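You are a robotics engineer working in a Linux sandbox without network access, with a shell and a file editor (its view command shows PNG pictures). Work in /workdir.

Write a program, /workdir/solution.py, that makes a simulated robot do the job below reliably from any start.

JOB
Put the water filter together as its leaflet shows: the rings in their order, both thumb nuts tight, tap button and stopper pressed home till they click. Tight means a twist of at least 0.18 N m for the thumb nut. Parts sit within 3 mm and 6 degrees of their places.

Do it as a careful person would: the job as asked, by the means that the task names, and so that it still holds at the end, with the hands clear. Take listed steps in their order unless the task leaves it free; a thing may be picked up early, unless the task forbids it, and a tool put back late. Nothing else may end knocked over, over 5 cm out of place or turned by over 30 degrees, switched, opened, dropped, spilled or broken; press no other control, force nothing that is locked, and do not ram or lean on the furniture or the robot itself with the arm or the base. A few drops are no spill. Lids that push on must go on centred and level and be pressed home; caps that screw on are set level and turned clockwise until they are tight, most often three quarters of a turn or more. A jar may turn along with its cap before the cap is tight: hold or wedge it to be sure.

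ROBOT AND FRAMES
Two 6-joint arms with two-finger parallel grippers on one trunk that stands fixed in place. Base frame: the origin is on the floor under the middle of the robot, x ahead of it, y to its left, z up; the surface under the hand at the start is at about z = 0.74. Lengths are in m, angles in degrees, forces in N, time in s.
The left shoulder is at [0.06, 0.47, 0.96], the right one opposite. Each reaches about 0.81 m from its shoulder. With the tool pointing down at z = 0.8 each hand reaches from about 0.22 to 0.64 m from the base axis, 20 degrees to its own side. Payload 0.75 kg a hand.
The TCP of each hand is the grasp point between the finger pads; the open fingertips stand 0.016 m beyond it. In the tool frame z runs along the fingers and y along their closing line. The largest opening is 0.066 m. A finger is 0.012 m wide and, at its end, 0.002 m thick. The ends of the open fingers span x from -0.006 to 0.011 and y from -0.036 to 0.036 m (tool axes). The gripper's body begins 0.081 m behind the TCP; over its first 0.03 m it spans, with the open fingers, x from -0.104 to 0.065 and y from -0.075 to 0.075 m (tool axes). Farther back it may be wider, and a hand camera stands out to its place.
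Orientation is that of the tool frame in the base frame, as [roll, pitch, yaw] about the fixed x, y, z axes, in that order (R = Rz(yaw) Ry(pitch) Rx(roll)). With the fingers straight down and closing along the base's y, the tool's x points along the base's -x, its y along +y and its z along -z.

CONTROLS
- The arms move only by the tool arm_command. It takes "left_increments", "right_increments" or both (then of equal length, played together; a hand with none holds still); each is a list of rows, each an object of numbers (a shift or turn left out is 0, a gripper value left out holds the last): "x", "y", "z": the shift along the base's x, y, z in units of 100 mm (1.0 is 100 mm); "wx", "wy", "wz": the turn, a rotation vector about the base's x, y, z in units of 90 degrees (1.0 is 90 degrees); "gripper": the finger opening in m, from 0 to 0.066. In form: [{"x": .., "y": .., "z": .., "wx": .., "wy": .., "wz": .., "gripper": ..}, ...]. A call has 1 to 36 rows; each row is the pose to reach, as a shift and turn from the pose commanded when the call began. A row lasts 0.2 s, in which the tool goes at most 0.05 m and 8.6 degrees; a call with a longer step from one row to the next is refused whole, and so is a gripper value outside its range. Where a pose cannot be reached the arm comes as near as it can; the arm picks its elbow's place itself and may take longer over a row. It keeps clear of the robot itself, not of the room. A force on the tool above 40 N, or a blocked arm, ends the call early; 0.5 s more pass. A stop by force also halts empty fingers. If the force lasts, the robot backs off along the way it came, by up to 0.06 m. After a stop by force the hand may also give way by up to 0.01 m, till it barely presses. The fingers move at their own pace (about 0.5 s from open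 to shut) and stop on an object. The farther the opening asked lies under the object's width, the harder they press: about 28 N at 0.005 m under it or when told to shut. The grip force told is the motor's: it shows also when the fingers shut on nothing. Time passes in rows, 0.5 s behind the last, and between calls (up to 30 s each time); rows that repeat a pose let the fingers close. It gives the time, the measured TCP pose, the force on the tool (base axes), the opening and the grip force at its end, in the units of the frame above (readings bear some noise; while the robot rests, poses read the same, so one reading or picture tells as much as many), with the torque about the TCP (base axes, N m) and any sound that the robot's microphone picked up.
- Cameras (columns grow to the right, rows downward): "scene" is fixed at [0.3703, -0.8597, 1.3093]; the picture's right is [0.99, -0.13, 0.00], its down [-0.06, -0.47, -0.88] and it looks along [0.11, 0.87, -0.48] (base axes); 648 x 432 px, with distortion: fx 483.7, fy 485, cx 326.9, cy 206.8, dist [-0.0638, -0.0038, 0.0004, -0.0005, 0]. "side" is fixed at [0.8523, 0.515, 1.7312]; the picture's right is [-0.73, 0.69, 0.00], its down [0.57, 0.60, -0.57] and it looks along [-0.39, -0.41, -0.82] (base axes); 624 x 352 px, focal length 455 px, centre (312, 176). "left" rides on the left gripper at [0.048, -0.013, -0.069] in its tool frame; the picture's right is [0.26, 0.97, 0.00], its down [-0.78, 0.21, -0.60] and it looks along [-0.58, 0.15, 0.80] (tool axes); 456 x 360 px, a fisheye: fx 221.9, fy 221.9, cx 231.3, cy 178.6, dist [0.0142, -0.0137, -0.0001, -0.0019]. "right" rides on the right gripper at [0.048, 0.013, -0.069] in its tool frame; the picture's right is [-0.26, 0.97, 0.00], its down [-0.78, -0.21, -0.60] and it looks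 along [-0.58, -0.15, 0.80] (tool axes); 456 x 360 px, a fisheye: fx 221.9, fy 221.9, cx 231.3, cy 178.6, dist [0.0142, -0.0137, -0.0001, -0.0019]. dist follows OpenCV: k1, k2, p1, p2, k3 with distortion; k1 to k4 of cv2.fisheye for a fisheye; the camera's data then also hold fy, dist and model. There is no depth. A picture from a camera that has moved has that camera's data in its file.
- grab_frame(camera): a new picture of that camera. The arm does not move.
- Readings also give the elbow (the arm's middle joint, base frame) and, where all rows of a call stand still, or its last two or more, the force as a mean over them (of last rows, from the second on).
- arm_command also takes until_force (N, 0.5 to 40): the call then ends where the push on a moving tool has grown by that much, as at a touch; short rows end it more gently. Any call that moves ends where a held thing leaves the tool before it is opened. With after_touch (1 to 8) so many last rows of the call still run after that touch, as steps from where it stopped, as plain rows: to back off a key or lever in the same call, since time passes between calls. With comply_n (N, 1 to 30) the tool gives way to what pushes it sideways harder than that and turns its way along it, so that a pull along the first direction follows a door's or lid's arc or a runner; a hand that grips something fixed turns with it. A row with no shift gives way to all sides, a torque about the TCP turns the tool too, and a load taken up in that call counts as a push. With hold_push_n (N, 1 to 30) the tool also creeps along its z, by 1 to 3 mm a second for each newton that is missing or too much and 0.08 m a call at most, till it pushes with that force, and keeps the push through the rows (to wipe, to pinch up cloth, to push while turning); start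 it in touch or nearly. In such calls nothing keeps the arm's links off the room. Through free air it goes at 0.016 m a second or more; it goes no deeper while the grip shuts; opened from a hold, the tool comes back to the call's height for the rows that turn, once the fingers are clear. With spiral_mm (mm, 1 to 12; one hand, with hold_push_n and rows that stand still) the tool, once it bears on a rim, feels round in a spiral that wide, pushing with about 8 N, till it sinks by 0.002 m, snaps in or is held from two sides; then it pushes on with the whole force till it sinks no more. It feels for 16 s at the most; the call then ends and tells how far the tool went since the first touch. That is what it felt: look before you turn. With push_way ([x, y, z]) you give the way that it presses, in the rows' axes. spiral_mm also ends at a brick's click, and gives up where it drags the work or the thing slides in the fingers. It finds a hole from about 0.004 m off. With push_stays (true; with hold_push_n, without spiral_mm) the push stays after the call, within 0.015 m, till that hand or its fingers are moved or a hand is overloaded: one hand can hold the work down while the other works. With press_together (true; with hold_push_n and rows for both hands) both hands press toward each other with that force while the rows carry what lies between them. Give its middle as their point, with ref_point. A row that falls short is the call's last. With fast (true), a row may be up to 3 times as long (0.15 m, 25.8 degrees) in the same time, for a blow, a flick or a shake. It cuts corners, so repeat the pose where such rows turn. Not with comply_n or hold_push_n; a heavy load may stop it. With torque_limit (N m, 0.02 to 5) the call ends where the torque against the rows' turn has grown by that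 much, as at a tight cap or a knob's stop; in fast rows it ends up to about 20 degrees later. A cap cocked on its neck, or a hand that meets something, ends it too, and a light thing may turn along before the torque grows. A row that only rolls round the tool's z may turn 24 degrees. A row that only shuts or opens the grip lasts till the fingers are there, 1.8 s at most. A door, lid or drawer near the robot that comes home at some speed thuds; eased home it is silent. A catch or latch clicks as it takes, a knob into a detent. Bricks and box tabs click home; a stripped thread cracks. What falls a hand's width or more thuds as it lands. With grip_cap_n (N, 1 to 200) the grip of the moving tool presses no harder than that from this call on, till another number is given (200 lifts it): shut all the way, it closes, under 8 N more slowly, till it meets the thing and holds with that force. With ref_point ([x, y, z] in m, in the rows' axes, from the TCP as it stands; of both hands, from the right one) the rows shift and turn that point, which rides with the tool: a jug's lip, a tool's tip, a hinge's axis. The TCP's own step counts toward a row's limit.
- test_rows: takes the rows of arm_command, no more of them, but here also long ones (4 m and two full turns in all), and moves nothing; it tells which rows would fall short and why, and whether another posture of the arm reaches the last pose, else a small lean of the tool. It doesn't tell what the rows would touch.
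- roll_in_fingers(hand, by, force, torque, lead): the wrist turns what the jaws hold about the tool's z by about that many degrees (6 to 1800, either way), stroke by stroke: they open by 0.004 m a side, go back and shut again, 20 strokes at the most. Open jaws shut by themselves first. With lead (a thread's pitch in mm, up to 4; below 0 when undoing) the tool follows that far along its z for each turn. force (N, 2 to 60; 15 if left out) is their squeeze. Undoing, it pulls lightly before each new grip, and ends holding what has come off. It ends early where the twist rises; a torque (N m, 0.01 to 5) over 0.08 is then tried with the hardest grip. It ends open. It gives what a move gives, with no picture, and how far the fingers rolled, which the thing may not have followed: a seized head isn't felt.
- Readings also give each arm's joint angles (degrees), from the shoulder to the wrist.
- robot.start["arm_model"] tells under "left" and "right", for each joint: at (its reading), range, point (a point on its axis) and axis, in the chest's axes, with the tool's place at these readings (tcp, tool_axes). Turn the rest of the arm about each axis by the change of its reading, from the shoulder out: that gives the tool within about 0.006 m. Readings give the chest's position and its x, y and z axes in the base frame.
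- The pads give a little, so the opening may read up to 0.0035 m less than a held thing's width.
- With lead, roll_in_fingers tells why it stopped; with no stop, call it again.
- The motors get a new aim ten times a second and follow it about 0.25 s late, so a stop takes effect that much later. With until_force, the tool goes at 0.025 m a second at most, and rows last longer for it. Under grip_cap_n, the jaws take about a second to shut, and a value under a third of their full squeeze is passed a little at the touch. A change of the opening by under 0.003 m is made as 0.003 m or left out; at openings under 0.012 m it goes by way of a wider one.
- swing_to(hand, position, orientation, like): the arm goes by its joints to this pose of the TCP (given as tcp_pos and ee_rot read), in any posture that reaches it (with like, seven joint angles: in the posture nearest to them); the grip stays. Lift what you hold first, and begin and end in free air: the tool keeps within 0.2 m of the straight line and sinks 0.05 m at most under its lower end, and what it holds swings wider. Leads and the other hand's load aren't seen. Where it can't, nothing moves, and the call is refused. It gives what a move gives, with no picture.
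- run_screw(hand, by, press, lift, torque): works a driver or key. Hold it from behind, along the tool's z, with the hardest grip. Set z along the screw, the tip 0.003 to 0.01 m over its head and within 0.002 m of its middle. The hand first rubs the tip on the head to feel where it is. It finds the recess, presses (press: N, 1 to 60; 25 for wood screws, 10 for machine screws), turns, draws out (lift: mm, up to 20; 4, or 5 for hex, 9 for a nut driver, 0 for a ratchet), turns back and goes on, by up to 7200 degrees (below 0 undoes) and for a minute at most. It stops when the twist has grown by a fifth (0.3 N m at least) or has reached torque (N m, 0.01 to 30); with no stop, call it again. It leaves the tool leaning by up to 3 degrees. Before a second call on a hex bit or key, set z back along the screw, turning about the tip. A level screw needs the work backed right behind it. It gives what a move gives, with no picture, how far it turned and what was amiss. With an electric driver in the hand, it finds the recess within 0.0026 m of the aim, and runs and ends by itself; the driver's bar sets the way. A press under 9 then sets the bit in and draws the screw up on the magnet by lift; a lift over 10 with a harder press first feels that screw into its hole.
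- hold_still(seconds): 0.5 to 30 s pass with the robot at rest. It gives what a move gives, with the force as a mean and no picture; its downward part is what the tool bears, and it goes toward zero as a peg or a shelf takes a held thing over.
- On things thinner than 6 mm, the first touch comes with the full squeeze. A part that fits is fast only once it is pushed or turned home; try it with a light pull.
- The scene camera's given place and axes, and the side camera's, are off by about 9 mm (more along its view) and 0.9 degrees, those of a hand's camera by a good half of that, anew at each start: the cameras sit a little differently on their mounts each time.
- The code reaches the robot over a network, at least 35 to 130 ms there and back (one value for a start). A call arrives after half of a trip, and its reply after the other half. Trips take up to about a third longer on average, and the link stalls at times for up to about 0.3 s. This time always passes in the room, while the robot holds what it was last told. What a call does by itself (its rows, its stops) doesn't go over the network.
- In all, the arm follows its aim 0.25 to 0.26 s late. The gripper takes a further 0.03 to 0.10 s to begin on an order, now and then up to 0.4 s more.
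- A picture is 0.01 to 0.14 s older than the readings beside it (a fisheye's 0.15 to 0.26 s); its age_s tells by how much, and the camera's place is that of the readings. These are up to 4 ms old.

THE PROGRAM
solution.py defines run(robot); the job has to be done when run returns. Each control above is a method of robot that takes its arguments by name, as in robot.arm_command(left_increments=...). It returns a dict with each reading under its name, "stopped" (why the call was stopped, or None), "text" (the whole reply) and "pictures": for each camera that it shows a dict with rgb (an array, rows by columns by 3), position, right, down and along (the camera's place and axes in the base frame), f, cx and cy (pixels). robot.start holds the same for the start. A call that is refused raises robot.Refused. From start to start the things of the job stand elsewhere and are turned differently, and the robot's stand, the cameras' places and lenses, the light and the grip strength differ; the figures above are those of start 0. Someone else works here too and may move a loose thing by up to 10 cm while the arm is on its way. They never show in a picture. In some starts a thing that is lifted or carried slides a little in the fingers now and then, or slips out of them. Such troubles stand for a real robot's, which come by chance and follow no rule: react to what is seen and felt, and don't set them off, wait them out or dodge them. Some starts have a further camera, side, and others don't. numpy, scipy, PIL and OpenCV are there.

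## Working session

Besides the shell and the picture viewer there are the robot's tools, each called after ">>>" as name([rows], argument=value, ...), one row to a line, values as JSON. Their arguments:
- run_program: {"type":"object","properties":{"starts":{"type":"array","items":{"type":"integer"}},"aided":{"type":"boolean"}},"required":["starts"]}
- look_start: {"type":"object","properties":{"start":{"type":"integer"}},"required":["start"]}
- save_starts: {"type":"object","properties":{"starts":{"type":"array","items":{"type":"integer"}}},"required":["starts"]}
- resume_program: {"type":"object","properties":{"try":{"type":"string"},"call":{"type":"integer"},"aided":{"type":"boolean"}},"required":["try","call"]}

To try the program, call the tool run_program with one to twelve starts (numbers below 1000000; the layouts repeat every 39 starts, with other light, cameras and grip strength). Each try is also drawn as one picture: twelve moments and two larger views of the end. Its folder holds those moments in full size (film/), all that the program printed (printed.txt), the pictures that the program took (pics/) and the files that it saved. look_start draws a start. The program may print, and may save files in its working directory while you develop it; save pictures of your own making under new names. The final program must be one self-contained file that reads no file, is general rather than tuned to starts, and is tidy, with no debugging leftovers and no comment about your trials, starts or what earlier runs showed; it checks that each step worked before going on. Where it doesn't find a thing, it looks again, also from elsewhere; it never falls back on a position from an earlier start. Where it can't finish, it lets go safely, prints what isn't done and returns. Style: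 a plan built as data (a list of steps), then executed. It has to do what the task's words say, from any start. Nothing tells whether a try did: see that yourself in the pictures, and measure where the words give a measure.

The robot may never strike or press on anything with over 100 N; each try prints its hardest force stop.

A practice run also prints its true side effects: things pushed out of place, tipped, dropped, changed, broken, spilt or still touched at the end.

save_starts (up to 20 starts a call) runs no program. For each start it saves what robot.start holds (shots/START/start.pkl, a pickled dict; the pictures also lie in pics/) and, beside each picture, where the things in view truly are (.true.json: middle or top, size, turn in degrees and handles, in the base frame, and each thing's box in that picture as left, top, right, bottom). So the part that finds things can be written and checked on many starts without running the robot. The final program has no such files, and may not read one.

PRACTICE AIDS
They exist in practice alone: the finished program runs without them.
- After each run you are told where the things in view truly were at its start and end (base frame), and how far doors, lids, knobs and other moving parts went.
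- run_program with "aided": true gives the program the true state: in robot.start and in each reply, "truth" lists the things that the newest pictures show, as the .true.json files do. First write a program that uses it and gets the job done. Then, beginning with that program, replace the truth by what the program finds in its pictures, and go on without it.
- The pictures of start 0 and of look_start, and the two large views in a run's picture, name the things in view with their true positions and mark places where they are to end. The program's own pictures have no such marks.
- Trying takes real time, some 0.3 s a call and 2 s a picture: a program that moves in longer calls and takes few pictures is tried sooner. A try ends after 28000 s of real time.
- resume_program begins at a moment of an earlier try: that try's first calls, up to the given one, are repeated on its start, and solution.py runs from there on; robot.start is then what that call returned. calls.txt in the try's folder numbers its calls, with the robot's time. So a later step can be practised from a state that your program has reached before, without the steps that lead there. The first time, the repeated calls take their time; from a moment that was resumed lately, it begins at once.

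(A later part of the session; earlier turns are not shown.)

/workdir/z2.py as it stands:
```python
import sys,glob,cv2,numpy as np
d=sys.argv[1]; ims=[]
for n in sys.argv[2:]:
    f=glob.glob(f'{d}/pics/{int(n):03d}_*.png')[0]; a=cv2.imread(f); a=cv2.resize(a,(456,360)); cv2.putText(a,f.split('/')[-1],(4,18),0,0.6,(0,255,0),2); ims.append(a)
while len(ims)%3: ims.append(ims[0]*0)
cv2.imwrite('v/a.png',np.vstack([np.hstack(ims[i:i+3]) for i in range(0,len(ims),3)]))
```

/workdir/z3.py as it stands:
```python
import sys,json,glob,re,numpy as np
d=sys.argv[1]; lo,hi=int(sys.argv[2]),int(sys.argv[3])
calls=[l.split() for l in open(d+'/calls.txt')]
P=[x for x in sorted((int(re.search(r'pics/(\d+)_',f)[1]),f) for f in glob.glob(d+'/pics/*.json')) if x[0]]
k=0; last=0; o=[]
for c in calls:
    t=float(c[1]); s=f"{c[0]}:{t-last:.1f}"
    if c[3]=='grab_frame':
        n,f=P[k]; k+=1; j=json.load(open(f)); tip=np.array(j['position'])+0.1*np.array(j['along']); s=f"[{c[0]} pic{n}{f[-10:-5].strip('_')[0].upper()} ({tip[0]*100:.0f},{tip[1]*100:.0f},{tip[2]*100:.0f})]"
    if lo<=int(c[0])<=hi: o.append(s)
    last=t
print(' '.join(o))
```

```bash
cd /workdir && cat src/j_plan.py src/l_handling.py
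```

```text
# ---------------------------------------------------------------- the plan


@dataclass(frozen=True)
class Step:
    """What to do with a part, and where its middle then lies on its support (mm).

    A fitted part drops so many mm to its place and slides the last of these, starting at most so many degrees askew.
    A pressed part may get so many N."""
    action: str
    kind: Kind
    place: tuple
    drop: float = 0.0
    slide: float = 0.0
    askew: float = 2.5
    force: float = 0.0
    support: Kind = BASE

    @property
    def slot(self):
        return self.kind, self.place[1]

    def __str__(self):
        return f"{self.action} a {self.kind.name}" if self.kind.count > 1 else f"{self.action} the {self.kind.name}"


def on_both_rods(action, kind, height, *details):
    return [Step(action, kind, (0, y, height), *details) for y in (39, -39)]


PLAN = [
    Step("fit", BUTTON, (116.1, 0, 71.5), 46, 12.5),
    Step("press", BUTTON, (116.1, 0, 70), force=16),
    *on_both_rods("fit", SEAT, 137.9, 119, 86),
    *on_both_rods("fit", MINERAL, 151.4, 110, 77),
    *on_both_rods("fit", CARBON, 169.4, 92, 59),
    *on_both_rods("fit", SAND, 187.4, 74, 41),
    *on_both_rods("fit", CANDLE, 173.4, 95, 54, 0.9),
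    *on_both_rods("fit", NUT, 219, 41, 8),
    *on_both_rods("tighten", NUT, 212),
    Step("fit", TANK, (0, 0, 185.9), 110, 9.5),
    Step("fit", LID, (0, 0, 61.6), 42, 9, support=TANK),
    Step("fit", STOPPER, (0, 0, 21), 43, 10, support=LID),
    Step("press", STOPPER, (0, 0, 19), force=40, support=LID),
]


# ---------------------------------------------------------------- handling the parts

FINGERTIP = np.array([0.0075, 0.0, 0.016])
TAP_HANDLE = Kind("tap", None, [(0, 11, -12, 11)], grip=(22, 2, 0))
# How a part may have moved in the fingers: what is free, how unlikely that is, and the turn to begin the fit from.
WAYS_IN_HAND = [(GRIPPED, 0.0, (0, 0, 0)), *((PIVOTED, 0.05, (0, angle, 0)) for angle in (0, -0.25, 0.25, -0.5, 0.5)),
                *((TWISTED, 0.15, (angle, 0, 0)) for angle in (0, -0.07, 0.07))]
FEELING_OFFSETS = [np.zeros(3)] * 3 + [0.0018 * slanted(90, rad(heading)) for heading in (0, 180, 120, 300, 240, 60)]


def set_on(tool, held, goal):
    """The tool's pose, turned as little as can be, in which a held part lies as the goal does."""
    part = tool @ held.pose
    return pose(goal[:3, 3], turn_onto(part[:3, 2], goal[:3, 2]) @ part[:3, :3]) @ inverse(held.pose)


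def gripped(held, kind):
    """A part's pose in the tool frame once the pads have squared and centred it, its y along their closing line."""
    R = turn_onto(UP, held[:3, 2] * [1, kind is TANK or abs(held[1, 2]) > 0.07, 1])
    R = R @ turn(math.atan2(-R[1, 0], R[1, 1]) * UP)
    x, y, z = held[:3, 3]
    return pose([x, R[1] @ [0, math.copysign(kind.grip_radius, y), -kind.grip_height], z], R)


class Assembler(Looker):
    """Carries out the steps of the plan."""

    def clicked(self):
        """Whether a click was heard since the last part was picked up."""
        return any(arm.clicked for arm in self.arms)

    # ---- picking up and putting down

    def confirm(self, arm, thing):
        """Looks whether a part still lies where it did. Tells by how much it is seen beside that."""
        view, seen = arm.look(), replace(thing, spread=UPRIGHT)
        score = refit([view], seen, self.room.around(thing))
        shift, ray = seen.place - thing.place, unit(seen.place - view.camera()[:3, 3])
        shift -= 0.7 * ray * (shift @ ray)
        if score < 0.3 or norm(shift) > 0.005:
            raise Trouble(f"the {thing.kind.name} is no longer where it was")
        return shift

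    def pick(self, thing, move):
        arm, kind, back = move.arm, thing.kind, way_back(move.tool)
        self.travel(arm, arm.calibration.angles(shifted(move.tool, HEADROOM * back)), gap_for(kind))
        if arm.close_in(shifted(move.tool, self.confirm(arm, thing) * [1, 1, 0.5]), PINCH, -back) > 0.005:
            raise Trouble(f"something is in the way to the {kind.name}")
        arm.set_grip(0)
        if not arm.holds(kind) or arm.opening > 1.3 * kind.width:
            raise Trouble(f"the fingers missed the {kind.name}")
        for each in self.arms:
            each.clicked = False
        thing.pose, thing.holder, arm.held = gripped(inverse(arm.tool) @ thing.pose, kind), arm.calibration, thing
        self.rise(arm, HEADROOM, back)
        self.see_in_hand(arm, arm.look())

    def see_in_hand(self, arm, view):
        """Finds how the held part lies in the fingers: turned as before, unless the view clearly shows otherwise."""
        thing, down = arm.held, -arm.tool[2, :3] * [1, 0, 1]
        if thing.kind is SEAT:
            thing.stretch = 1.0, np.clip((arm.opening + 0.001) / SEAT.width, 0.9, 1.0), 1.0
        squared = gripped(thing.pose, thing.kind)
        fits, others = [], self.room.around() if thing.kind is TANK else ()
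        for (spread, doubt, vector), slide in product(WAYS_IN_HAND, (0, 0.005)):
            guess = turned_about(squared, PINCH, squared[:3, :3] @ vector)
            trial = replace(thing, pose=shifted(guess, slide * down), spread=spread)
            score = refit([view], trial, others, (12 if thing.kind is TANK else 8, 8, 5, 3, 2))
            change = 0.4 * angle_between(trial.axis, thing.axis) + 8 * norm(trial.place - thing.place)
            fits.append((score - doubt * (thing.kind is not TANK) - change, score, trial.pose))
        _, score, thing.pose = max(fits, key=lambda fit: fit[0])
        if score < (0.2 if thing.kind is TANK else 0.3) or not arm.holds(thing.kind):
            raise Trouble(f"the {thing.kind.name} does not lie well in the fingers")

    def hover(self, arm, stop):
        """Carries the held part over a stop. Gives the tool's pose at that stop."""
        tools = stop.pose @ SPINS @ inverse(arm.held.pose)
        costs = rate_tools(self.room, arm, tools, arm.held.kind, stop, spare=-0.002)
        if not np.isfinite(costs).any():
            raise Trouble(f"the {arm.held.kind.name} cannot be put down as it lies in the fingers")
        self.travel(arm, arm.calibration.angles(shifted(tools[costs.argmin()], stop.headroom * UP)))
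        return tools[costs.argmin()]

    def release(self, arm):
        thing = arm.held
        thing.pose, thing.holder, thing.stretch, arm.held = arm.tool @ thing.pose, None, Thing.stretch, None
        return thing

    def let_go(self, arm, narrow=False):
        thing = self.release(arm)
        arm.relax()
        arm.set_grip(max(gap_for(thing.kind, narrow), arm.opening + 0.008))
        self.rise(arm, HEADROOM, UP if narrow else way_back(arm.tool))
        return thing

    def set_down(self, arm, stop):
        tool = self.hover(arm, stop)
        arm.go_straight(shifted(tool, 0.01 * UP), 0.008)
        arm.lower(tool[2, 3] - 0.02)
        return self.let_go(arm)

    # ---- making room

    def fetch(self, thing, keep_free=()):
        """Takes a part to a free place, first moving what keeps the hand from it. Tells whether it could be reached."""
        for limit in (5.0, 5.5, np.inf):
            others = [*self.room.around(thing), *keep_free]
            places = free_places(self.room, thing.kind, others)
            move = plan_fetch(self.room, thing, places, others)
            if move and move.cost < limit:
                self.pick(thing, move)
                self.set_down(move.arm, move.stop)
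                if thing.kind in DECKS:
                    self.inspected(thing)
                return True
            if places and limit < np.inf and not keep_free:
                blocker = find_blocker(self.room, thing)
                if blocker in self.loose():
                    self.fetch(self.inspected(blocker), [Thing(BASE, shifted(thing.pose, -0.02 * UP))])
                elif self.room_to_draw():
                    self.draw_base()
        return False

    def inspected(self, thing):
        count, found = len(self.room.things), self.inspect(thing)
        if found is None or len(self.room.things) < count:
            raise Trouble(f"the {thing.kind.name} or a thing next to it is no longer where it was")
        return found

    def drawn_base(self):
        """The base as it would stand after a move by its tap, more or less along that and towards the robot."""
        along = self.base.pose[:3, 0] * (-1 if self.base.pose[0, 0] > 0.5 else 1)
        return Thing(BASE, shifted(self.base.pose, 0.05 * unit(along - [0.6, 0, 0])))

    def room_to_draw(self):
        return len(self.built) == 1 and self.room.beyond_board(self.drawn_base().place)[:2].max() < -0.07

    def draw_base(self):
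        """Draws the base nearer by its tap, after clearing the way."""
        ghost, tap = self.drawn_base(), pose([*TAP.tubes[0, 4:], 0.051])
        for thing in self.loose():
            gaps = [norm(T[:2, 3] - thing.place[:2]) - thing.kind.radius for T in (ghost.pose, ghost.pose @ tap)]
            in_the_way = gaps[0] < BASE.radius + 0.012 or gaps[1] < 0.06 * (thing.kind.top > 0.02)
            if in_the_way and not self.fetch(self.inspected(thing), [ghost]):
                raise Trouble(f"the {thing.kind.name} is in the base's way")
        grasps, grasp_costs = square_grasps(TAP_HANDLE)
        stops = [Stop(base.pose @ tap, [base, *self.loose()], final=True) for base in (self.base, ghost)]
        rated = [rate_grasps(self.room, grasps, TAP_HANDLE, stop) for stop in stops]
        costs = rated[0][1] + rated[1][1] + grasp_costs
        if not np.isfinite(costs).any():
            raise Trouble("the tap is out of reach")
        best = np.unravel_index(costs.argmin(), costs.shape)
        arm, tool, shift = self.arms[best[0]], rated[0][0][best], ghost.place - self.base.place
        self.travel(arm, arm.calibration.angles(shifted(tool, HEADROOM * UP)), gap_for(TAP_HANDLE, True))
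        if not self.base_stands(arm.look()) or arm.close_in(tool, PINCH) > 0.005:
            raise Trouble("the base is not where it was")
        arm.set_grip(0)
        arm.go_straight(shifted(tool, shift), 0.004, push=5 * unit(shift), checks=0)
        arm.relax()
        handle = carry(arm.tool, PINCH)
        heading = spun(math.atan2(*(handle - self.base.place)[1::-1]))
        self.shift_base(shifted(heading, np.r_[handle[:2] - carry(heading, tap[:3, 3])[:2], BOARD]))
        arm.set_grip(gap_for(TAP_HANDLE))
        self.rise(arm, HEADROOM)
        self.find_base_again()

    def base_in_reach(self):
        """Whether the hands can fit every part where the base stands, and turn the nuts in long strokes."""
        things = [self.base]
        for step, ghost in self.finished_filter().items():
            if (not within_reach(self.room, step.kind, self.goal(step, things, ghost))
                    or step.kind is NUT and len(plan_stroke(self.room, ghost, things)[1]) * STROKE_STEP < 90):
                return False
            things.append(ghost)
        return True

    def draw_base_near(self):
        while self.room_to_draw() and not self.base_in_reach():
            self.draw_base()

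    def fetch_early(self):
        """Fetches the parts that the hand could not get at when their turn comes."""
        for rank, kind in enumerate(KINDS):
            for thing in self.loose(kind):
                earlier = [ghost for ghost in self.finished_filter().values() if ghost.kind in KINDS[:rank]]
                stop = Stop(thing.pose, self.room.around(thing) + earlier)
                if thing in self.room.things and not within_reach(self.room, kind, stop):
                    self.fetch(self.inspected(thing))

    def finished_filter(self):
        """For each step that fits a part, that part as it will stand."""
        ghosts, supports = {}, {BASE: self.base}
        for step in PLAN:
            if step.action == "fit":
                place = supports[step.support].pose @ pose(1e-3 * np.array(step.place))
                ghosts[step] = supports[step.kind] = Thing(step.kind, place)
        return ghosts

    # ---- the steps

    def goal(self, step, things, ghost=None):
        place = ghost.place if ghost else carry(self.built[step.support, 0].pose, 1e-3 * np.array(step.place))
        return Stop(pose(place), things, 1e-3 * step.drop, True)

    def choose(self, step):
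        """The part for a step: one that lies at its place already, else the one farthest to that side."""
        place = self.goal(step, []).pose[:3, 3]
        self.search([step.kind])
        if self.room.lacks(step.kind):
            self.search_on_things(step.kind)
        if self.room.lacks(step.kind):
            self.inspect(Thing(step.kind, pose(place)))
        if not self.loose(step.kind):
            raise Trouble(f"no {step.kind.name} was found")
        return max(self.loose(step.kind), key=lambda thing: (
            not thing.doubted, norm(thing.place[:2] - place[:2]) < 0.03, thing.place[1] * (place - self.base.place)[1]))

    def bring(self, step):
        """Gets a part for the step into a hand, in a grasp that serves at its place, unless it lies there already."""
        part = None
        for _ in range(6):
            part = self.inspect(part if part in self.loose(step.kind) else self.choose(step))
            self.find_lost()
            if part not in self.loose(step.kind):
                continue
            goal = self.goal(step, self.room.around(part))
            if norm(part.place - goal.pose[:3, 3]) < 0.0025:
                return part
            move = plan_move(self.room, part, goal)
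            if move is None:
                part.doubted = not self.fetch(part)
                if part.doubted:
                    raise Trouble(f"the {step.kind.name} is out of reach")
                continue
            self.pick(part, move)
            if move.stop.final:
                return part
            self.set_down(move.arm, move.stop)
        raise Trouble(f"the {step.kind.name} could not be gripped as its place asks")

    def line_up(self, arm, step, offset):
        """Brings the held part just over where it will first touch. Gives the tool's height with the part home."""
        part, goal = arm.held, shifted(self.goal(step, []).pose, offset)
        tool = self.hover(arm, self.goal(step, self.room.around()))
        for count in range(7):
            better, foot = set_on(tool, part, goal), carry(part.pose, part.kind.bottom * UP)
            if norm(difference(tool, better)[3:]) > rad(6):
                tool = self.hover(arm, self.goal(step, self.room.around()))
                better = set_on(tool, part, goal)
            arm.close_in(shifted(better, (1e-3 * step.slide + 0.003) * UP), foot)
            self.see_in_hand(arm, arm.look())
            seen = arm.tool @ part.pose
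            aside = norm((carry(seen, part.kind.bottom * UP) - goal[:3, 3])[:2])
            centred = aside < (5e-4 + 0.006 * part.kind.radius) * (1 + 0.15 * count)
            if centred and tilt_of(seen) < step.askew + 0.3 * count:
                return arm.tool[2, 3] - (seen - goal)[2, 3]
        raise Trouble(f"the {step.kind.name} could not be lined up")

    def slide_on(self, arm, step):
        """Lowers the held part into place and lets go. If it catches, lifts it and tries again, then a little aside."""
        measured = False
        for count, offset in enumerate(FEELING_OFFSETS):
            self.hover(arm, self.goal(step, self.room.around()))
            view = arm.look()
            self.see_in_hand(arm, view)
            if not measured and (count == 2 or not self.base_stands(view)):
                self.find_base_again()
                measured = True
            if arm.lower(self.line_up(arm, step, offset)) < min(0.012, 4.3e-4 * step.slide):
                return self.let_go(arm, narrow=True)
            arm.relax()
            self.rise(arm)
        raise Trouble(f"the {step.kind.name} does not go on")

    def fit(self, step):
        part, views = self.bring(step), []
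        for arm in self.arms:
            if arm.held:
                self.slide_on(arm, step)
                views.append(arm.look())
        self.check(step, part, views)
        self.built[step.slot] = part

    def check(self, step, part, views):
        """Makes sure that a part sits in its place, and notes how exactly."""
        for again in (part.kind.radius > 0.05 or not views, True):
            part.pose, part.spread = self.goal(step, []).pose, NEARLY
            if again:
                views = views + self.look_at(part.place + part.kind.top * UP, 0.04 + part.kind.radius)
            score = refit(views, part, self.room.things, (6, 4, 3, 2, 2))
            miss = part.place - self.goal(step, []).pose[:3, 3]
            if score > 0.35 and norm(miss) < 0.0028 and tilt_of(part.pose) < 5:
                part.pose = pose(part.place * [1, 1, 0] + (part.place - miss) * UP)
                return
        raise Trouble(f"the {part.kind.name} does not sit in its place")

    def press(self, step):
        """Presses a part home, unless it has clicked home already."""
        part = self.built[step.slot]
        if not self.clicked():
            self.push_on(part, step.force)
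        if not self.clicked():
            raise Trouble(f"the {step.kind.name} did not click")
        part.pose = shifted(part.pose, UP * (self.goal(step, []).pose[2, 3] - part.place[2]))

    def push_on(self, part, most):
        """Pushes on a part with the shut fingertips, harder and harder till it clicks."""
        turns = [grasp_pose(part.kind, lean)[:3, :3] for lean in range(6, 66, 6)]
        touches = np.array([pose((part.kind.top + 0.008) * UP - R @ FINGERTIP, R) for R in turns])
        tools, costs = rate_grasps(self.room, touches, part.kind, Stop(part.pose, self.room.around(part), final=True))
        best = np.unravel_index((costs + 0.1 * np.arange(len(turns))).argmin(), costs.shape)
        if not np.isfinite(costs[best]):
            raise Trouble(f"the {part.kind.name} is out of reach")
        arm = self.arms[best[0]]
        self.travel(arm, arm.calibration.angles(shifted(tools[best], 0.035 * UP)), WIDE_OPEN)
        tool = shifted(tools[best], self.confirm(arm, part))
        arm.set_grip(0)
        arm.close_in(tool, FINGERTIP)
        arm.lower(arm.tool[2, 3] - 0.016)
        touching = arm.angles[None]
        for force in np.arange(4, most + 1, 4):
            if not self.clicked():
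                arm.follow(touching, push=-force * UP, checks=0)
        arm.relax()
        self.rise(arm, HEADROOM)

    def see_nut(self, arm, nut):
        """Finds where a nut stands on its rod."""
        view = arm.look()
        trials = [replace(nut, pose=shifted(nut.pose, rise * UP), spread=UPRIGHT) for rise in (0, -0.004, 0.004)]
        scores = [refit([view], trial, (), (8, 5, 3, 2)) for trial in trials]
        if max(scores) < 0.45:
            raise Trouble("the thumb nut is not where it was")
        nut.pose = pose(trials[np.argmax(scores)].place)

    def stroke(self, arm, nut, count):
        """Grips a nut and turns it, pressing the base down. Tells the steps turned and whether the twist ended them."""
        arm.set_grip(0)
        if abs(arm.opening - NUT.width) > 0.005:
            raise Trouble("the fingers missed the thumb nut")
        self.see_nut(arm, nut)
        tools = np.array([turned_about(arm.tool, nut.place, -rad(STROKE_STEP) * index * UP)
                          for index in range(1, count + 1)])
        postures = arm.calibration.angles(tools)
        count = first_true(comfort(postures) < -LEEWAY / 2)
        if count < 5:
            raise Trouble("the thumb nut is out of reach")
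        try:
            arm.follow(postures[:count], push=-12 * UP, checks=0, torque_limit=0.25)
            arm.relax()
            stalled = False
        except Stopped:
            count, stalled = norm(postures[:count] - arm.angles, axis=1).argmin(), "torque" in arm.reply["stopped"]
        arm.set_grip(gap_for(NUT, True))
        return count, stalled

    def tighten(self, step):
        """Turns a nut clockwise, stroke by stroke, till the twist stops a stroke and then another at its very start.

        Once the nut may be tight the strokes are kept short, so that the base cannot turn far along with it."""
        nut, home = self.built[step.slot], self.goal(step, []).pose[:3, 3]
        planned = np.r_[home[:2], nut.place[2]]
        nut.pose = pose(planned)
        arm, tools = plan_stroke(self.room, nut, self.room.around(nut))
        if arm is None:
            raise Trouble("there is no room to turn the thumb nut")
        at = middle = len(tools) // 2
        self.travel(arm, arm.calibration.angles(shifted(tools[at], NUT_HEADROOM * UP)), gap_for(NUT, True))
        if arm.close_in(shifted(tools[at], self.confirm(arm, nut) * [1, 1, 0]), PINCH) > 0.005:
            raise Trouble("something is in the way to the thumb nut")
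        stalls, strokes, short_strokes, dragged = 0, 0, 3 * (nut.place[2] - home[2] < 0.003), False
        while stalls < 2 and not dragged:
            if strokes > 12 + 10 * 360 / (len(tools) * STROKE_STEP) or norm(nut.place - home) > 0.02:
                raise Trouble("the thumb nut does not turn tight")
            arm.follow(arm.calibration.angles(shifted(tools[:at + 1:2][::-1], nut.place - planned)))
            at, stalled = self.stroke(arm, nut, len(tools[1:10] if short_strokes > 0 else tools[1:]))
            # Only a twist far above tight turns the pressed-down base along, and that carries the hand aside.
            dragged = norm((carry(arm.tool, PINCH) - nut.place)[:2]) > 0.006
            stalls = stalls + 1 if dragged or stalled and at < 8 else int(stalled)
            strokes, short_strokes = strokes + 1, 4 if stalled else short_strokes - 1
        if not dragged:
            arm.follow(arm.calibration.angles(shifted(tools[min(at, middle):middle + 1], nut.place - planned)))
        self.rise(arm, HEADROOM)
        if stalls < 2:
            raise Trouble("the base moved before the thumb nut was felt to be tight")
        views = [] if dragged else [arm.look()]
        if dragged or norm((nut.place - planned)[:2]) > 0.0015:
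            self.find_base_again()
        self.check(step, nut, views)

    def recover(self):
        """Gets the hands clear after trouble, and puts down what they still hold."""
        for arm in self.arms:
            if arm.held or not self.parked(arm):
                arm.relax()
                if arm.held and not arm.holds(arm.held.kind):
                    self.forget(self.release(arm))
                if not arm.held:
                    arm.set_grip(arm.opening + 0.012)
                self.rise(arm, 0.02)
            if arm.held:
                self.put_aside(arm)

    def put_aside(self, arm):
        """Puts the held part on a free place; if there is none, lowers it till it rests on what lies below."""
        kind, others = arm.held.kind, self.room.around()
        axes = UP, (arm.tool @ arm.held.pose)[:3, 2], *(slanted(90, heading) for heading in HEADINGS), -UP
        for above, axis, place in product((0.003, 0.015), axes, free_places(self.room, kind, others)):
            stop = Stop(lying(kind, place, axis, BOARD + above), others)
            if np.isfinite(rate_tools(self.room, arm, stop.pose @ SPINS @ inverse(arm.held.pose), kind, stop)).any():
                return self.set_down(arm, stop)
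        arm.lower(TABLE)
        return self.let_go(arm)


# ---------------------------------------------------------------- the job

ATTEMPTS = 8
# A fit or a plan that breaks down numerically counts as a failed attempt, too.
MISHAPS = (Trouble, ArithmeticError, LookupError, ValueError)


def insist(robot, worker, action, *arguments):
    """Does something; after trouble recovers and tries again. Gives the last trouble, or None once it has worked."""
    trouble, worker.room.balked = None, []
    for attempt in range(ATTEMPTS):
        worker.room.whim = np.random.default_rng(attempt).normal(0, 2, 6) * (attempt > 1)
        try:
            if trouble:
                worker.recover()
                worker.find_base_again()
                worker.find_lost()
            action(*arguments)
            return None
        except (*MISHAPS, robot.Refused) as error:
            trouble = error
            worker.room.balked += [arm.angles for arm in worker.arms if not worker.parked(arm)]
    return trouble


def run(robot):
    worker = Assembler(robot)
    to_do = list(PLAN)
    trouble = insist(robot, worker, worker.survey)
    if not trouble:
        for preparation in (worker.draw_base_near, worker.fetch_early):
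            insist(robot, worker, preparation)
    while to_do and not trouble:
        trouble = insist(robot, worker, getattr(worker, to_do[0].action), to_do[0])
        if not trouble:
            to_do.pop(0)
    try:
        worker.recover()
        for arm in worker.arms:
            worker.park(arm)
    except (*MISHAPS, robot.Refused) as error:
        print(f"The hands are not clear: {error}.")
    if to_do:
        print(f"Stopped, because {trouble}. Not done: {', '.join(map(str, to_do))}.")
    else:
        print("The filter is put together.")
```

View /workdir/runs/052_start377/film.png

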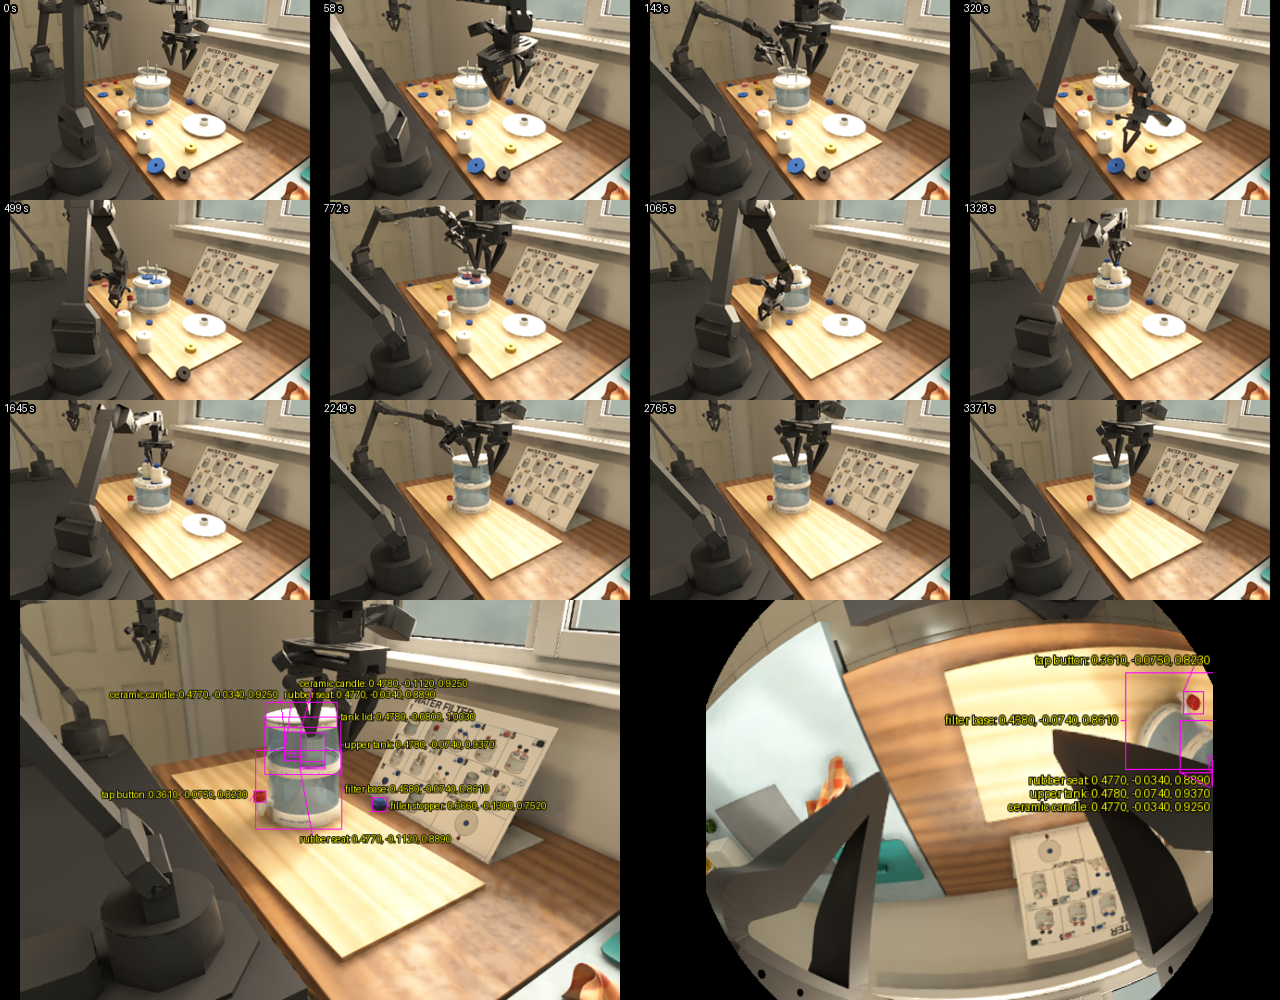

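```bash
cd /workdir && python z3.py runs/052_start377 1050 1290 | fold -w 4000; sed -n '1120,1135p' runs/052_start377/calls.txt
```

```text
1050:0.8 1051:0.9 [1052 pic1114L (53,1,100)] 1053:2.8 1054:0.8 1055:1.0 1056:1.1 1057:1.0 1058:1.1 1059:0.8 [1060 pic1122L (53,1,100)] 1061:2.7 1062:1.1 1063:1.4 1064:2.1 [1065 pic1127L (53,0,104)] 1066:5.9 1067:4.1 [1068 pic1130R (47,-14,109)] 1069:4.2 1070:4.7 [1071 pic1134L (50,3,106)] 1072:5.1 1073:3.6 [1074 pic1137R (55,-34,90)] 1075:6.4 [1076 pic1139R (55,-45,84)] 1077:5.1 1078:3.8 [1079 pic1142R (57,-34,83)] 1080:2.0 1081:0.8 1082:1.1 1083:1.0 1084:1.1 1085:1.0 1086:0.8 1087:0.9 1088:1.4 1089:2.1 [1090 pic1153R (57,-34,82)] 1091:5.1 [1092 pic1155R (48,-7,105)] 1093:5.2 1094:5.7 [1095 pic1158L (44,-1,104)] 1096:5.7 [1097 pic1160L (43,-2,104)] 1098:4.1 1099:4.0 [1100 pic1163L (38,-7,103)] 1101:6.1 [1102 pic1165L (44,1,102)] 1103:4.7 1104:4.6 [1105 pic1168L (38,-4,102)] 1106:4.7 1107:3.9 1108:5.3 1109:1.0 1110:1.5 1111:1.4 1112:3.1 [1113 pic1176R (47,-14,103)] 1114:4.1 1115:4.6 [1116 pic1180L (47,2,100)] 1117:4.7 1118:6.3 [1119 pic1183R (38,-6,103)] 1120:4.6 1121:4.2 [1122 pic1186R (47,-15,102)] 1123:4.9 1124:5.7 [1125 pic1189L (42,-3,105)] 1126:7.3 [1127 pic1191L (31,53,103)] 1128:5.2 [1129 pic1193L (29,47,104)] 1130:4.6 [1131 pic1195L (49,50,103)] 1132:2.7 [1133 pic1197L (58,32,102)] 1134:2.9 [1135 pic1199L (49,15,102)] 1136:2.7 [1137 pic1201L (33,0,105)] 1138:3.7 [1139 pic1203L (30,13,104)] 1140:3.3 [1141 pic1205L (28,31,102)] 1142:3.7 [1143 pic1207L (29,20,104)] 1144:3.1 [1145 pic1209L (55,27,104)] 1146:3.3 [1147 pic1211L (36,40,104)] 1148:4.5 [1149 pic1213L (50,53,103)] 1150:2.7 1151:4.2 [1152 pic1216R (30,-53,103)] 1153:5.2 [1154 pic1218R (28,-47,104)] 1155:4.6 [1156 pic1220R (48,-50,103)] 1157:2.7 [1158 pic1222R (58,-32,102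)] 1159:2.9 [1160 pic1224R (49,-15,102)] 1161:3.2 [1162 pic1226R (33,-0,104)] 1163:3.7 [1164 pic1228R (29,-13,105)] 1165:3.3 [1166 pic1230R (27,-30,102)] 1167:3.7 [1168 pic1232R (29,-20,104)] 1169:3.1 [1170 pic1235R (55,-26,104)] 1171:3.4 [1172 pic1237R (35,-40,104)] 1173:4.4 [1174 pic1239R (50,-53,102)] 1175:13.7 1176:1.3 1177:1.4 1178:3.9 [1179 pic1244R (47,-13,104)] 1180:4.1 1181:5.7 [1182 pic1247L (43,-3,105)] 1183:5.7 1184:5.5 [1185 pic1250R (39,-6,104)] 1186:5.6 1187:6.0 [1188 pic1253L (43,-2,105)] 1189:6.1 1190:4.1 [1191 pic1256R (48,-15,102)] 1192:4.6 1193:4.3 [1194 pic1259L (31,53,103)] 1195:5.2 [1196 pic1261L (29,47,104)] 1197:4.6 [1198 pic1263L (48,50,103)] 1199:2.6 [1200 pic1265L (58,32,102)] 1201:3.0 [1202 pic1267L (49,15,103)] 1203:2.6 [1204 pic1269L (33,0,104)] 1205:3.6 [1206 pic1271L (30,13,104)] 1207:3.3 [1208 pic1273L (28,30,102)] 1209:3.6 [1210 pic1275L (29,21,104)] 1211:3.0 [1212 pic1277L (55,26,104)] 1213:3.2 [1214 pic1279L (36,40,104)] 1215:4.5 [1216 pic1281L (50,53,102)] 1217:2.7 1218:4.3 [1219 pic1285R (31,-53,103)] 1220:5.3 [1221 pic1287R (28,-47,104)] 1222:4.7 [1223 pic1289R (48,-49,103)] 1224:2.7 [1225 pic1291R (58,-32,102)] 1226:2.9 [1227 pic1293R (49,-15,102)] 1228:3.2 [1229 pic1295R (33,0,105)] 1230:3.6 [1231 pic1297R (30,-13,104)] 1232:3.2 [1233 pic1299R (28,-30,102)] 1234:3.7 [1235 pic1301R (29,-21,104)] 1236:3.1 [1237 pic1303R (55,-26,104)] 1238:3.3 [1239 pic1305R (36,-40,104)] 1240:4.5 [1241 pic1307R (50,-53,102)] 1242:15.5 1243:1.2 1244:1.5 1245:3.9 [1246 pic1312R (45,-12,104)] 1247:4.1 1248:5.7 [1249 pic1315L (42,-3,104)] 1250:5.8 1251:5.4 [1252 pic1318R (39,-5,104)] 1253:5.5 1254:4.1 1255:4.0 [1256 pic1322L (43,-1,104)] 1257:4.1 1258:4.0 1259:4.9 [1260 pic1326R (47,-15,102)] 1261:5.5 1262:4.3 [1263 pic1329L (31,53,103)] 1264:5.3 [1265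 pic1332L (29,47,104)] 1266:4.7 [1267 pic1334L (49,50,103)] 1268:2.7 [1269 pic1336L (58,32,102)] 1270:2.9 [1271 pic1338L (49,15,102)] 1272:2.9 [1273 pic1340L (33,0,104)] 1274:3.7 [1275 pic1342L (29,13,105)] 1276:3.2 [1277 pic1344L (27,30,102)] 1278:3.7 [1279 pic1346L (29,21,104)] 1280:3.0 [1281 pic1348L (55,26,104)] 1282:3.2 [1283 pic1350L (35,40,104)] 1284:4.4 [1285 pic1352L (50,53,102)] 1286:2.7 1287:4.2 [1288 pic1355R (31,-53,103)] 1289:5.3 [1290 pic1357R (28,-47,104)]
1120 2265.2 s arm_command
1121 2269.4 s arm_command
1122 2269.6 s grab_frame
1123 2274.5 s arm_command
1124 2280.2 s arm_command
1125 2280.3 s grab_frame
1126 2287.6 s arm_command
1127 2287.8 s grab_frame
1128 2293.0 s arm_command
1129 2293.2 s grab_frame
1130 2297.8 s arm_command
1131 2297.9 s grab_frame
1132 2300.6 s arm_command
1133 2300.7 s grab_frame
1134 2303.6 s arm_command
1135 2303.7 s grab_frame
```

```bash
cd /workdir && cat src/e_fitting.py | sed -n 1,205p; cat src/d_shapes.py
```

```text
# ---------------------------------------------------------------- fitting shapes to pictures

FLAT = np.array([0.02, 0.02, 1e-4, 2e-4, 2e-4, 1e-4])
STANDING = np.array([0.02, 0.02, 1e-4, 1e-4, 1e-4, 0.1])
LOOSE = np.array([0.02, 0.02, 0.02, 0.3, 0.3, 1e-4])
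NEARLY = np.array([0.003, 0.003, 0.0015, 0.03, 0.03, 1e-4])
UPRIGHT = np.array([0.003, 0.003, 0.003, 0.01, 0.01, 1e-4])
GRIPPED = np.array([0.004, 1e-4, 0.004, 1e-4, 1e-4, 1e-4])
PIVOTED = np.array([0.004, 1e-4, 0.004, 1e-4, 0.15, 1e-4])
TWISTED = np.array([0.004, 2e-4, 0.004, 0.06, 0.15, 1e-4])


@dataclass(eq=False)
class Thing:
    """A part, with its pose in the room (in the tool frame while held) and how sure that is, in its own axes."""
    kind: Kind
    pose: np.ndarray
    spread: np.ndarray = field(default_factory=FLAT.copy)
    holder: Calibration = None
    stretch: tuple = (1.0, 1.0, 1.0)
    doubted: bool = False

    @property
    def place(self):
        return self.pose[:3, 3]

    @property
    def axis(self):
        return self.pose[:3, 2]

    def stiffness(self):
        """Inverse covariance of the pose's error. The spread of a held thing is that at the pinch."""
        at = adjoint(pose(-carry(inverse(self.pose), PINCH))) if self.holder else np.eye(6)
        return at.T @ np.diag(self.spread ** -2.0) @ at


@dataclass(eq=False)
class View:
    """A picture, where it was taken from, and the error found in that."""
    picture: Picture
    calibration: Calibration
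    angles: np.ndarray
    opening: float
    error: np.ndarray = field(default_factory=lambda: np.zeros(6))
    known: tuple = (None, None)

    def camera(self):
        state = self.error.tobytes() + self.calibration.errors.tobytes()
        if self.known[0] != state:
            self.known = state, nudged(self.calibration.tool(self.angles) @ self.calibration.mount(), self.error)
        return self.known[1]

    def stiffness(self):
        """Inverse covariance of the camera's error: mostly play in the arm's joints."""
        play = self.calibration.camera_slopes(self.angles)[:, :6] * np.repeat([6e-4, 0.0012], 3)
        return np.linalg.inv(np.diag(np.repeat([2e-4, 5e-4], 3) ** 2) + play @ play.T)

    def locate(self, thing, camera):
        """The thing's pose in the camera's frame."""
        return inverse(thing.holder.mount() if thing.holder else camera) @ thing.pose

    def sees(self, points, others, camera):
        """Which points (camera frame) lie in the picture, clear of the fingers and of other things."""
        seen = self.picture.contains(self.picture.project(points))
        if seen.any():
            mount = self.calibration.mount()
            seen &= ~behind_fingers(mount[:3, 3], carry(mount, points), self.opening)
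        ways = points / norm(points, axis=1, keepdims=True)
        for other in others if seen.any() else ():
            if other.holder in (None, self.calibration):
                T = self.locate(other, camera)
                if (norm(T[:3, 3]) ** 2 - (ways @ T[:3, 3]) ** 2).min() < other.kind.extent ** 2:
                    seen &= other.kind.depth(inverse(T)[:3, 3], carry(inverse(T), points)) < 5e-4
        return seen


@dataclass
class Edges:
    """Points on a thing's edges as one view should show them."""
    pixels: np.ndarray
    normals: np.ndarray
    slopes: np.ndarray
    share: np.ndarray
    outline: np.ndarray


def expected_edges(view, thing, others=()):
    camera, picture = view.camera(), view.picture
    T = view.locate(thing, camera)
    out_of_sight = angle_between(T[:3, 3], UP) > 1.1 + thing.kind.extent / norm(T[:3, 3])
    if out_of_sight or thing.holder not in (None, view.calibration):
        return None
    eye = inverse(T)[:3, 3] / thing.stretch
    T[:3, :3] *= thing.stretch
    rows = thing.kind.edges(eye)
    if len(rows):
        rows = rows[view.sees(carry(T, rows[:, :3]), [other for other in others if other is not thing], camera)]
    if len(rows) < 6:
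        return None
    points, outward = rows[:, :3], rows[:, 6:9]
    seen = carry(T, points)
    slopes = picture.slopes(seen) @ T[:3, :3]
    tangents = np.einsum("nij,nj->ni", slopes, rows[:, 3:6])
    stretch = norm(tangents, axis=1) + 1e-9
    normals = tangents[:, ::-1] * [1, -1] / stretch[:, None]
    normals *= np.where(np.einsum("ni,nij,nj->n", normals, slopes, outward) < 0, -1, 1)[:, None]
    push = np.einsum("ni,nij->nj", normals, slopes)
    outline = thing.kind.depth(eye, points + 3e-4 * outward, 1.0) < 1e-5
    return Edges(picture.project(seen), normals, np.hstack([push, np.cross(points, push)]),
                 (stretch * rows[:, 9] / 4).clip(max=1), outline)


def contrast(change):
    """Strength of a change in colour; hue counts for more than brightness."""
    grey = change.mean(-1)
    return np.sqrt(0.5 * grey ** 2 + 1.5 * ((change - grey[..., None]) ** 2).sum(-1))


def nearest_edges(picture, edges, reach, colour=None):
    """Offset to the likeliest edge across each expected point, and how much it counts."""
    along = np.arange(-reach - 1, reach + 1.01, 0.5)
    line = edges.pixels[:, None] + edges.normals[:, None] * along[:, None]
    sideways = (edges.normals[:, ::-1] * [1, -1])[:, None]
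    profile = sum(picture.sample(line + step * sideways) for step in (-1, 0, 1)) / 3
    strength, along = contrast(profile[:, 2:] - profile[:, :-2]), along[1:-1]
    before, peak, after = strength[:, :-2], strength[:, 1:-1], strength[:, 2:]
    merit = np.sqrt(peak) * np.exp(-0.5 * (along[1:-1] / reach) ** 2) * ((peak >= before) & (peak > after))
    if colour not in (None, "white"):
        inside, outside = (picture.sample(line[:, 2:-2] + step * edges.normals[:, None], picture.likeness(colour))
                           for step in (-2, 2))
        merit *= np.where(edges.outline[:, None], 0.3 + (inside - outside).clip(0), 0.3 + inside)
    best = np.arange(len(merit)), merit.argmax(1)
    before, peak, after = before[best], peak[best], after[best]
    offset = along[1:-1][best[1]] + 0.25 * ((before - after) / (before - 2 * peak + after - 1e-9)).clip(-2, 2)
    return offset, ((peak - 2.5) / 8).clip(0, 1) * (merit[best] > 0) * edges.share


def adjust(views, things, reaches=(5, 3, 2, 2), others=(), cameras=False, calibrations=()):
    """Moves things, and if asked the cameras and calibrations, till the things' edges lie on those in the pictures."""
    free_views = list(views) if cameras else []
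    blocks = [*things, *free_views, *calibrations]
    ends = np.cumsum([18 if isinstance(block, Calibration) else 6 for block in blocks])
    slots = {id(block): np.arange(start, end) for block, start, end in zip(blocks, np.r_[0, ends], ends)}
    expected = [thing.pose for thing in things]
    prior = block_diag(*[block.stiffness() for block in [*things, *free_views]],
                       *[np.diag(arm.spread ** -2.0) for arm in calibrations])
    for reach in reaches:
        pull = prior @ np.concatenate([difference(thing.pose, start) for thing, start in zip(things, expected)]
                                      + [-view.error for view in free_views]
                                      + [arm.expected - arm.errors for arm in calibrations])
        terms = []
        for view in views:
            camera = view.camera()
            moves, index = (np.eye(6), slots[id(view)]) if cameras else (np.zeros((6, 0)), np.arange(0))
            if view.calibration in calibrations:
                moves = np.hstack([moves, view.calibration.camera_slopes(view.angles)])
                index = np.r_[index, slots[id(view.calibration)]]
            for thing in things:
                edges = expected_edges(view, thing, dict.fromkeys([*things, *others]))
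                if edges:
                    seen_from = 0 * moves if thing.holder else -adjoint(inverse(view.locate(thing, camera))) @ moves
                    terms.append((np.r_[slots[id(thing)], index], edges.slopes @ np.hstack([np.eye(6), seen_from]),
                                  edges.outline, *nearest_edges(view.picture, edges, reach, thing.kind.colour)))
        step = np.zeros(ends[-1])
        for scale in (reach, reach / 2, max(reach / 4, 0.6)):
            H, b = prior.copy(), pull.copy()
            for index, J, outline, offset, weight in terms:
                weight = weight / (1 + ((offset - J @ step[index]) / scale) ** 2)
                # An outline may look a little too wide or narrow all round, through blur and glare.
                widen = weight * outline
                weighted = J.T * weight - np.outer(J.T @ widen, widen) / (widen.sum() + 0.25 ** -2)
                H[np.ix_(index, index)] += weighted @ J
                b[index] += weighted @ offset
            step = np.linalg.solve(H, b)
        for thing in things:
            thing.pose = nudged(thing.pose, step[slots[id(thing)]])
        for view in free_views:
            view.error = view.error + step[slots[id(view)]]
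        for arm in calibrations:
            arm.errors = arm.errors + step[slots[id(arm)]]


def agreement(views, thing, others=()):
    """The share of a thing's expected edges that the views show."""
    found, total = 0.0, 4.0
    for view in views:
        edges = expected_edges(view, thing, others)
        if edges:
            tolerance = max(1.0, 7e-4 * np.median(norm(edges.slopes[:, :3], axis=1)))
            offset, weight = nearest_edges(view.picture, edges, round(2 * tolerance), thing.kind.colour)
            found, total = found + weight @ np.exp(-(offset / tolerance) ** 2), total + edges.share.sum()
    return found / total / thing.kind.clearness


def refit(views, thing, others=(), reaches=(8, 5, 3, 2, 2)):
    """Fits a thing from where it is thought to be. Tells how well it then agrees with the views."""
    adjust(views, [thing], reaches, others)
    return agreement(views, thing, others)


def fit_large(views, guess, others):
    """The score and the better of two fits of a large part: one from close by, one that finds it tipped or shifted."""
    trials = [(replace(guess, spread=LOOSE), reaches) for reaches in ((8, 5, 3, 2, 2), (16, 12, 8, 5, 3, 2, 2))]
    return max(((refit(views, trial, others, reaches), trial) for trial, reaches in trials), key=lambda fit: fit[0])

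# ---------------------------------------------------------------- shapes

TABLE, BOARD = 0.740, 0.752


class Kind:
    """A sort of part, made of upright tubes: inner and outer radius, bottom, top, x, y (mm).

    The grip is given by its width, its height and its distance from the axis. Clearness is how well its edges show."""

    def __init__(self, name, colour, tubes, grip=(0, 0, 0), glass=(), count=2, two_faced=False, clearness=1.0):
        self.name, self.colour, self.count, self.two_faced, self.clearness = name, colour, count, two_faced, clearness
        self.solids = 1e-3 * np.array([list(tube) + [0] * (6 - len(tube)) for tube in [*tubes, *glass]], float)
        self.tubes = self.solids[:len(tubes)]
        self.width, self.grip_height, self.grip_radius = 1e-3 * np.array(grip)
        self.radius = self.tubes[:, 1].max()
        self.bottom, self.top = self.tubes[:, 2].min(), self.tubes[:, 3].max()
        self.extent = math.hypot(self.radius, max(self.top, -self.bottom))
        self.rims = self._rims()

    def _rims(self):
        """Points along all circular edges: place, tangent, outward direction, spacing."""
        rows = []
        for inner, outer, low, high, x, y in self.tubes:
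            for radius, outward in ((outer, 1), (inner, -1)) if inner else ((outer, 1),):
                count = int(np.clip(radius / 0.0005, 12, 96))
                angle = (np.arange(count) + 0.5) * 2 * math.pi / count
                spoke = np.column_stack([np.cos(angle), np.sin(angle), np.zeros(count)])
                for z, upward in ((low, -1), (high, 1)):
                    rows.append(np.column_stack([radius * spoke + [x, y, z], np.cross(UP, spoke),
                                                 outward * spoke + upward * UP,
                                                 np.full(count, radius * 2 * math.pi / count)]))
        rows = np.vstack(rows)
        beside = 2e-4 * rows[:, 6:9] * [1, 1, -1]
        return rows[np.min([self.distance(rows[:, :3] + side * beside, self.tubes) for side in (1, -1)], axis=0) > 0]

    def edges(self, eye):
        """The rims and the side outlines that can be seen from the eye, in the same form."""
        rows = [self.rims]
        for _, outer, low, high, x, y in self.tubes:
            distance, count = math.hypot(eye[0] - x, eye[1] - y), min(int((high - low) / 0.003), 24)
            for side in (-1, 1) if distance > outer and count else ():
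                angle = math.atan2(eye[1] - y, eye[0] - x) + side * math.acos(outer / distance)
                c, s, step = math.cos(angle), math.sin(angle), (high - low) / count
                rows.append(np.array([[x + outer * c, y + outer * s, low + (i + 0.5) * step, 0, 0, 1, c, s, 0, step]
                                      for i in range(count)]))
        rows = np.vstack(rows)
        return rows[self.depth(eye, rows[:, :3] + 3e-4 * rows[:, 6:9]) < 1e-5]

    def depth(self, eye, points, beyond=0.0):
        """How far the lines from the eye to the points, and so much beyond, run inside the body."""
        inner, outer, low, high = self.tubes.T[:4]
        way = points - eye
        length = norm(way, axis=1, keepdims=True)
        way = way / length + 1e-12
        first, second = (low - eye[2]) / way[:, 2:], (high - eye[2]) / way[:, 2:]
        enter, leave = np.minimum(first, second).clip(0), np.minimum(np.maximum(first, second), length + beyond)
        offset = eye[:2] - self.tubes[:, 4:]
        flat = (way[:, :2] ** 2).sum(1, keepdims=True)
        nearest = -(way[:, :2] @ offset.T) / flat
        total = 0.0
        for radius, sign in ((outer, 1), (inner, -1)):
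            half = np.sqrt((nearest ** 2 - ((offset ** 2).sum(1) - radius ** 2) / flat).clip(0))
            total = total + sign * (np.minimum(leave, nearest + half) - np.maximum(enter, nearest - half)).clip(0)
        return total.sum(1)

    def distance(self, points, tubes=None):
        """Distance of points from the body; negative inside."""
        inner, outer, low, high, x, y = (self.solids if tubes is None else tubes).T
        radius, z = np.hypot(points[..., :1] - x, points[..., 1:2] - y), points[..., 2:]
        across = np.maximum(radius - outer, np.where(inner > 0, inner - radius, -1))
        along = np.maximum(low - z, z - high)
        return (np.hypot(across.clip(0), along.clip(0)) + np.maximum(across, along).clip(max=0)).min(-1)


RODS = Kind("rods", None, [(0, 3.8, 133.4, 219.2, 0, 39), (0, 3.8, 133.4, 219.2, 0, -39)])
TAP = Kind("tap", None, [(0, 11, 39, 62.4, 116.1), (0, 3.3, 62.4, 75, 116.1)])
BASE = Kind("base", None, [(0, 87.7, 0, 38), (0, 85, 38, 123.4), (0, 88.1, 123.4, 133.4), (76, 78.7, 133.4, 142.8),
                           *1e3 * RODS.tubes, *1e3 * TAP.tubes], glass=[(0, 13, 22, 60, 100)], count=1)
BUTTON = Kind("tap button", "red", [(3.8, 13.4, -8.5, 3), (0, 13.4, 3, 7), (0, 12.2, 7, 9)], grip=(26, 0, 0), count=1)
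SEAT = Kind("rubber seat", "blue", [(5.9, 28, -4.5, 4.5)], grip=(56, 2, 0), two_faced=True)
MINERAL = Kind("mineral ring", "red", [(5.8, 20, -9, 9)], grip=(40, 0, 0), two_faced=True)
CARBON = Kind("carbon ring", "black", [(5.8, 19.9, -9, 9)], grip=(40, 0, 0), two_faced=True)
SAND = Kind("sand ring", "yellow", [(5.7, 20, -9, 9)], grip=(40, 0, 0), two_faced=True)
CANDLE = Kind("ceramic candle", "white", [(22, 26.7, -31.3, 29.1), (4.1, 23.6, 25, 31)],
              grip=(54, 14, 0), clearness=0.65)
NUT = Kind("thumb nut", "blue", [(3.9, 9, -8, -4), (3.9, 14.3, -4, 8)], grip=(29, 1, 0))
TANK = Kind("upper tank", None, [(81.7, 86.4, -52.5, -42), (82, 86.4, 40, 52)], grip=(5, 36, 84),
            glass=[(82, 86, -42, 40)], count=1, two_faced=True)
LID = Kind("tank lid", None, [(0, 79, -17, -8), (0, 88.2, -8, -5), (14.5, 18.5, -5, 17)], grip=(37, 6, 0), count=1)
STOPPER = Kind("filler stopper", "blue", [(0, 12.4, -12.5, -2.6), (0, 19, -2.6, 11), (0, 17.6, 11, 12.5)],
               grip=(38, 6, 0), count=1, clearness=0.9)
RINGS = (MINERAL, CARBON, SAND)
KINDS = (BASE, BUTTON, SEAT, MINERAL, CARBON, SAND, CANDLE, NUT, TANK, LID, STOPPER)
# The large things, each with the height at which a small part that falls on it comes to lie.
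DECKS = {BASE: 0.1334, TANK: TANK.bottom, LID: -0.005}


def lying(kind, place, axis, ground):
    """The pose of a part at a place, with its axis along a direction and its lowest point on the ground."""
    rotation = turn_onto(UP, axis)
    return pose([*place[:2], ground - (kind.rims[:, :3] @ rotation[2]).min()], rotation)
```

```bash
cd /workdir && python z2.py runs/052_start377 1130 1134 1153 1155 1158 1160 1163 1165 1168 1176 1180 1183
```

```text
(no output)
```

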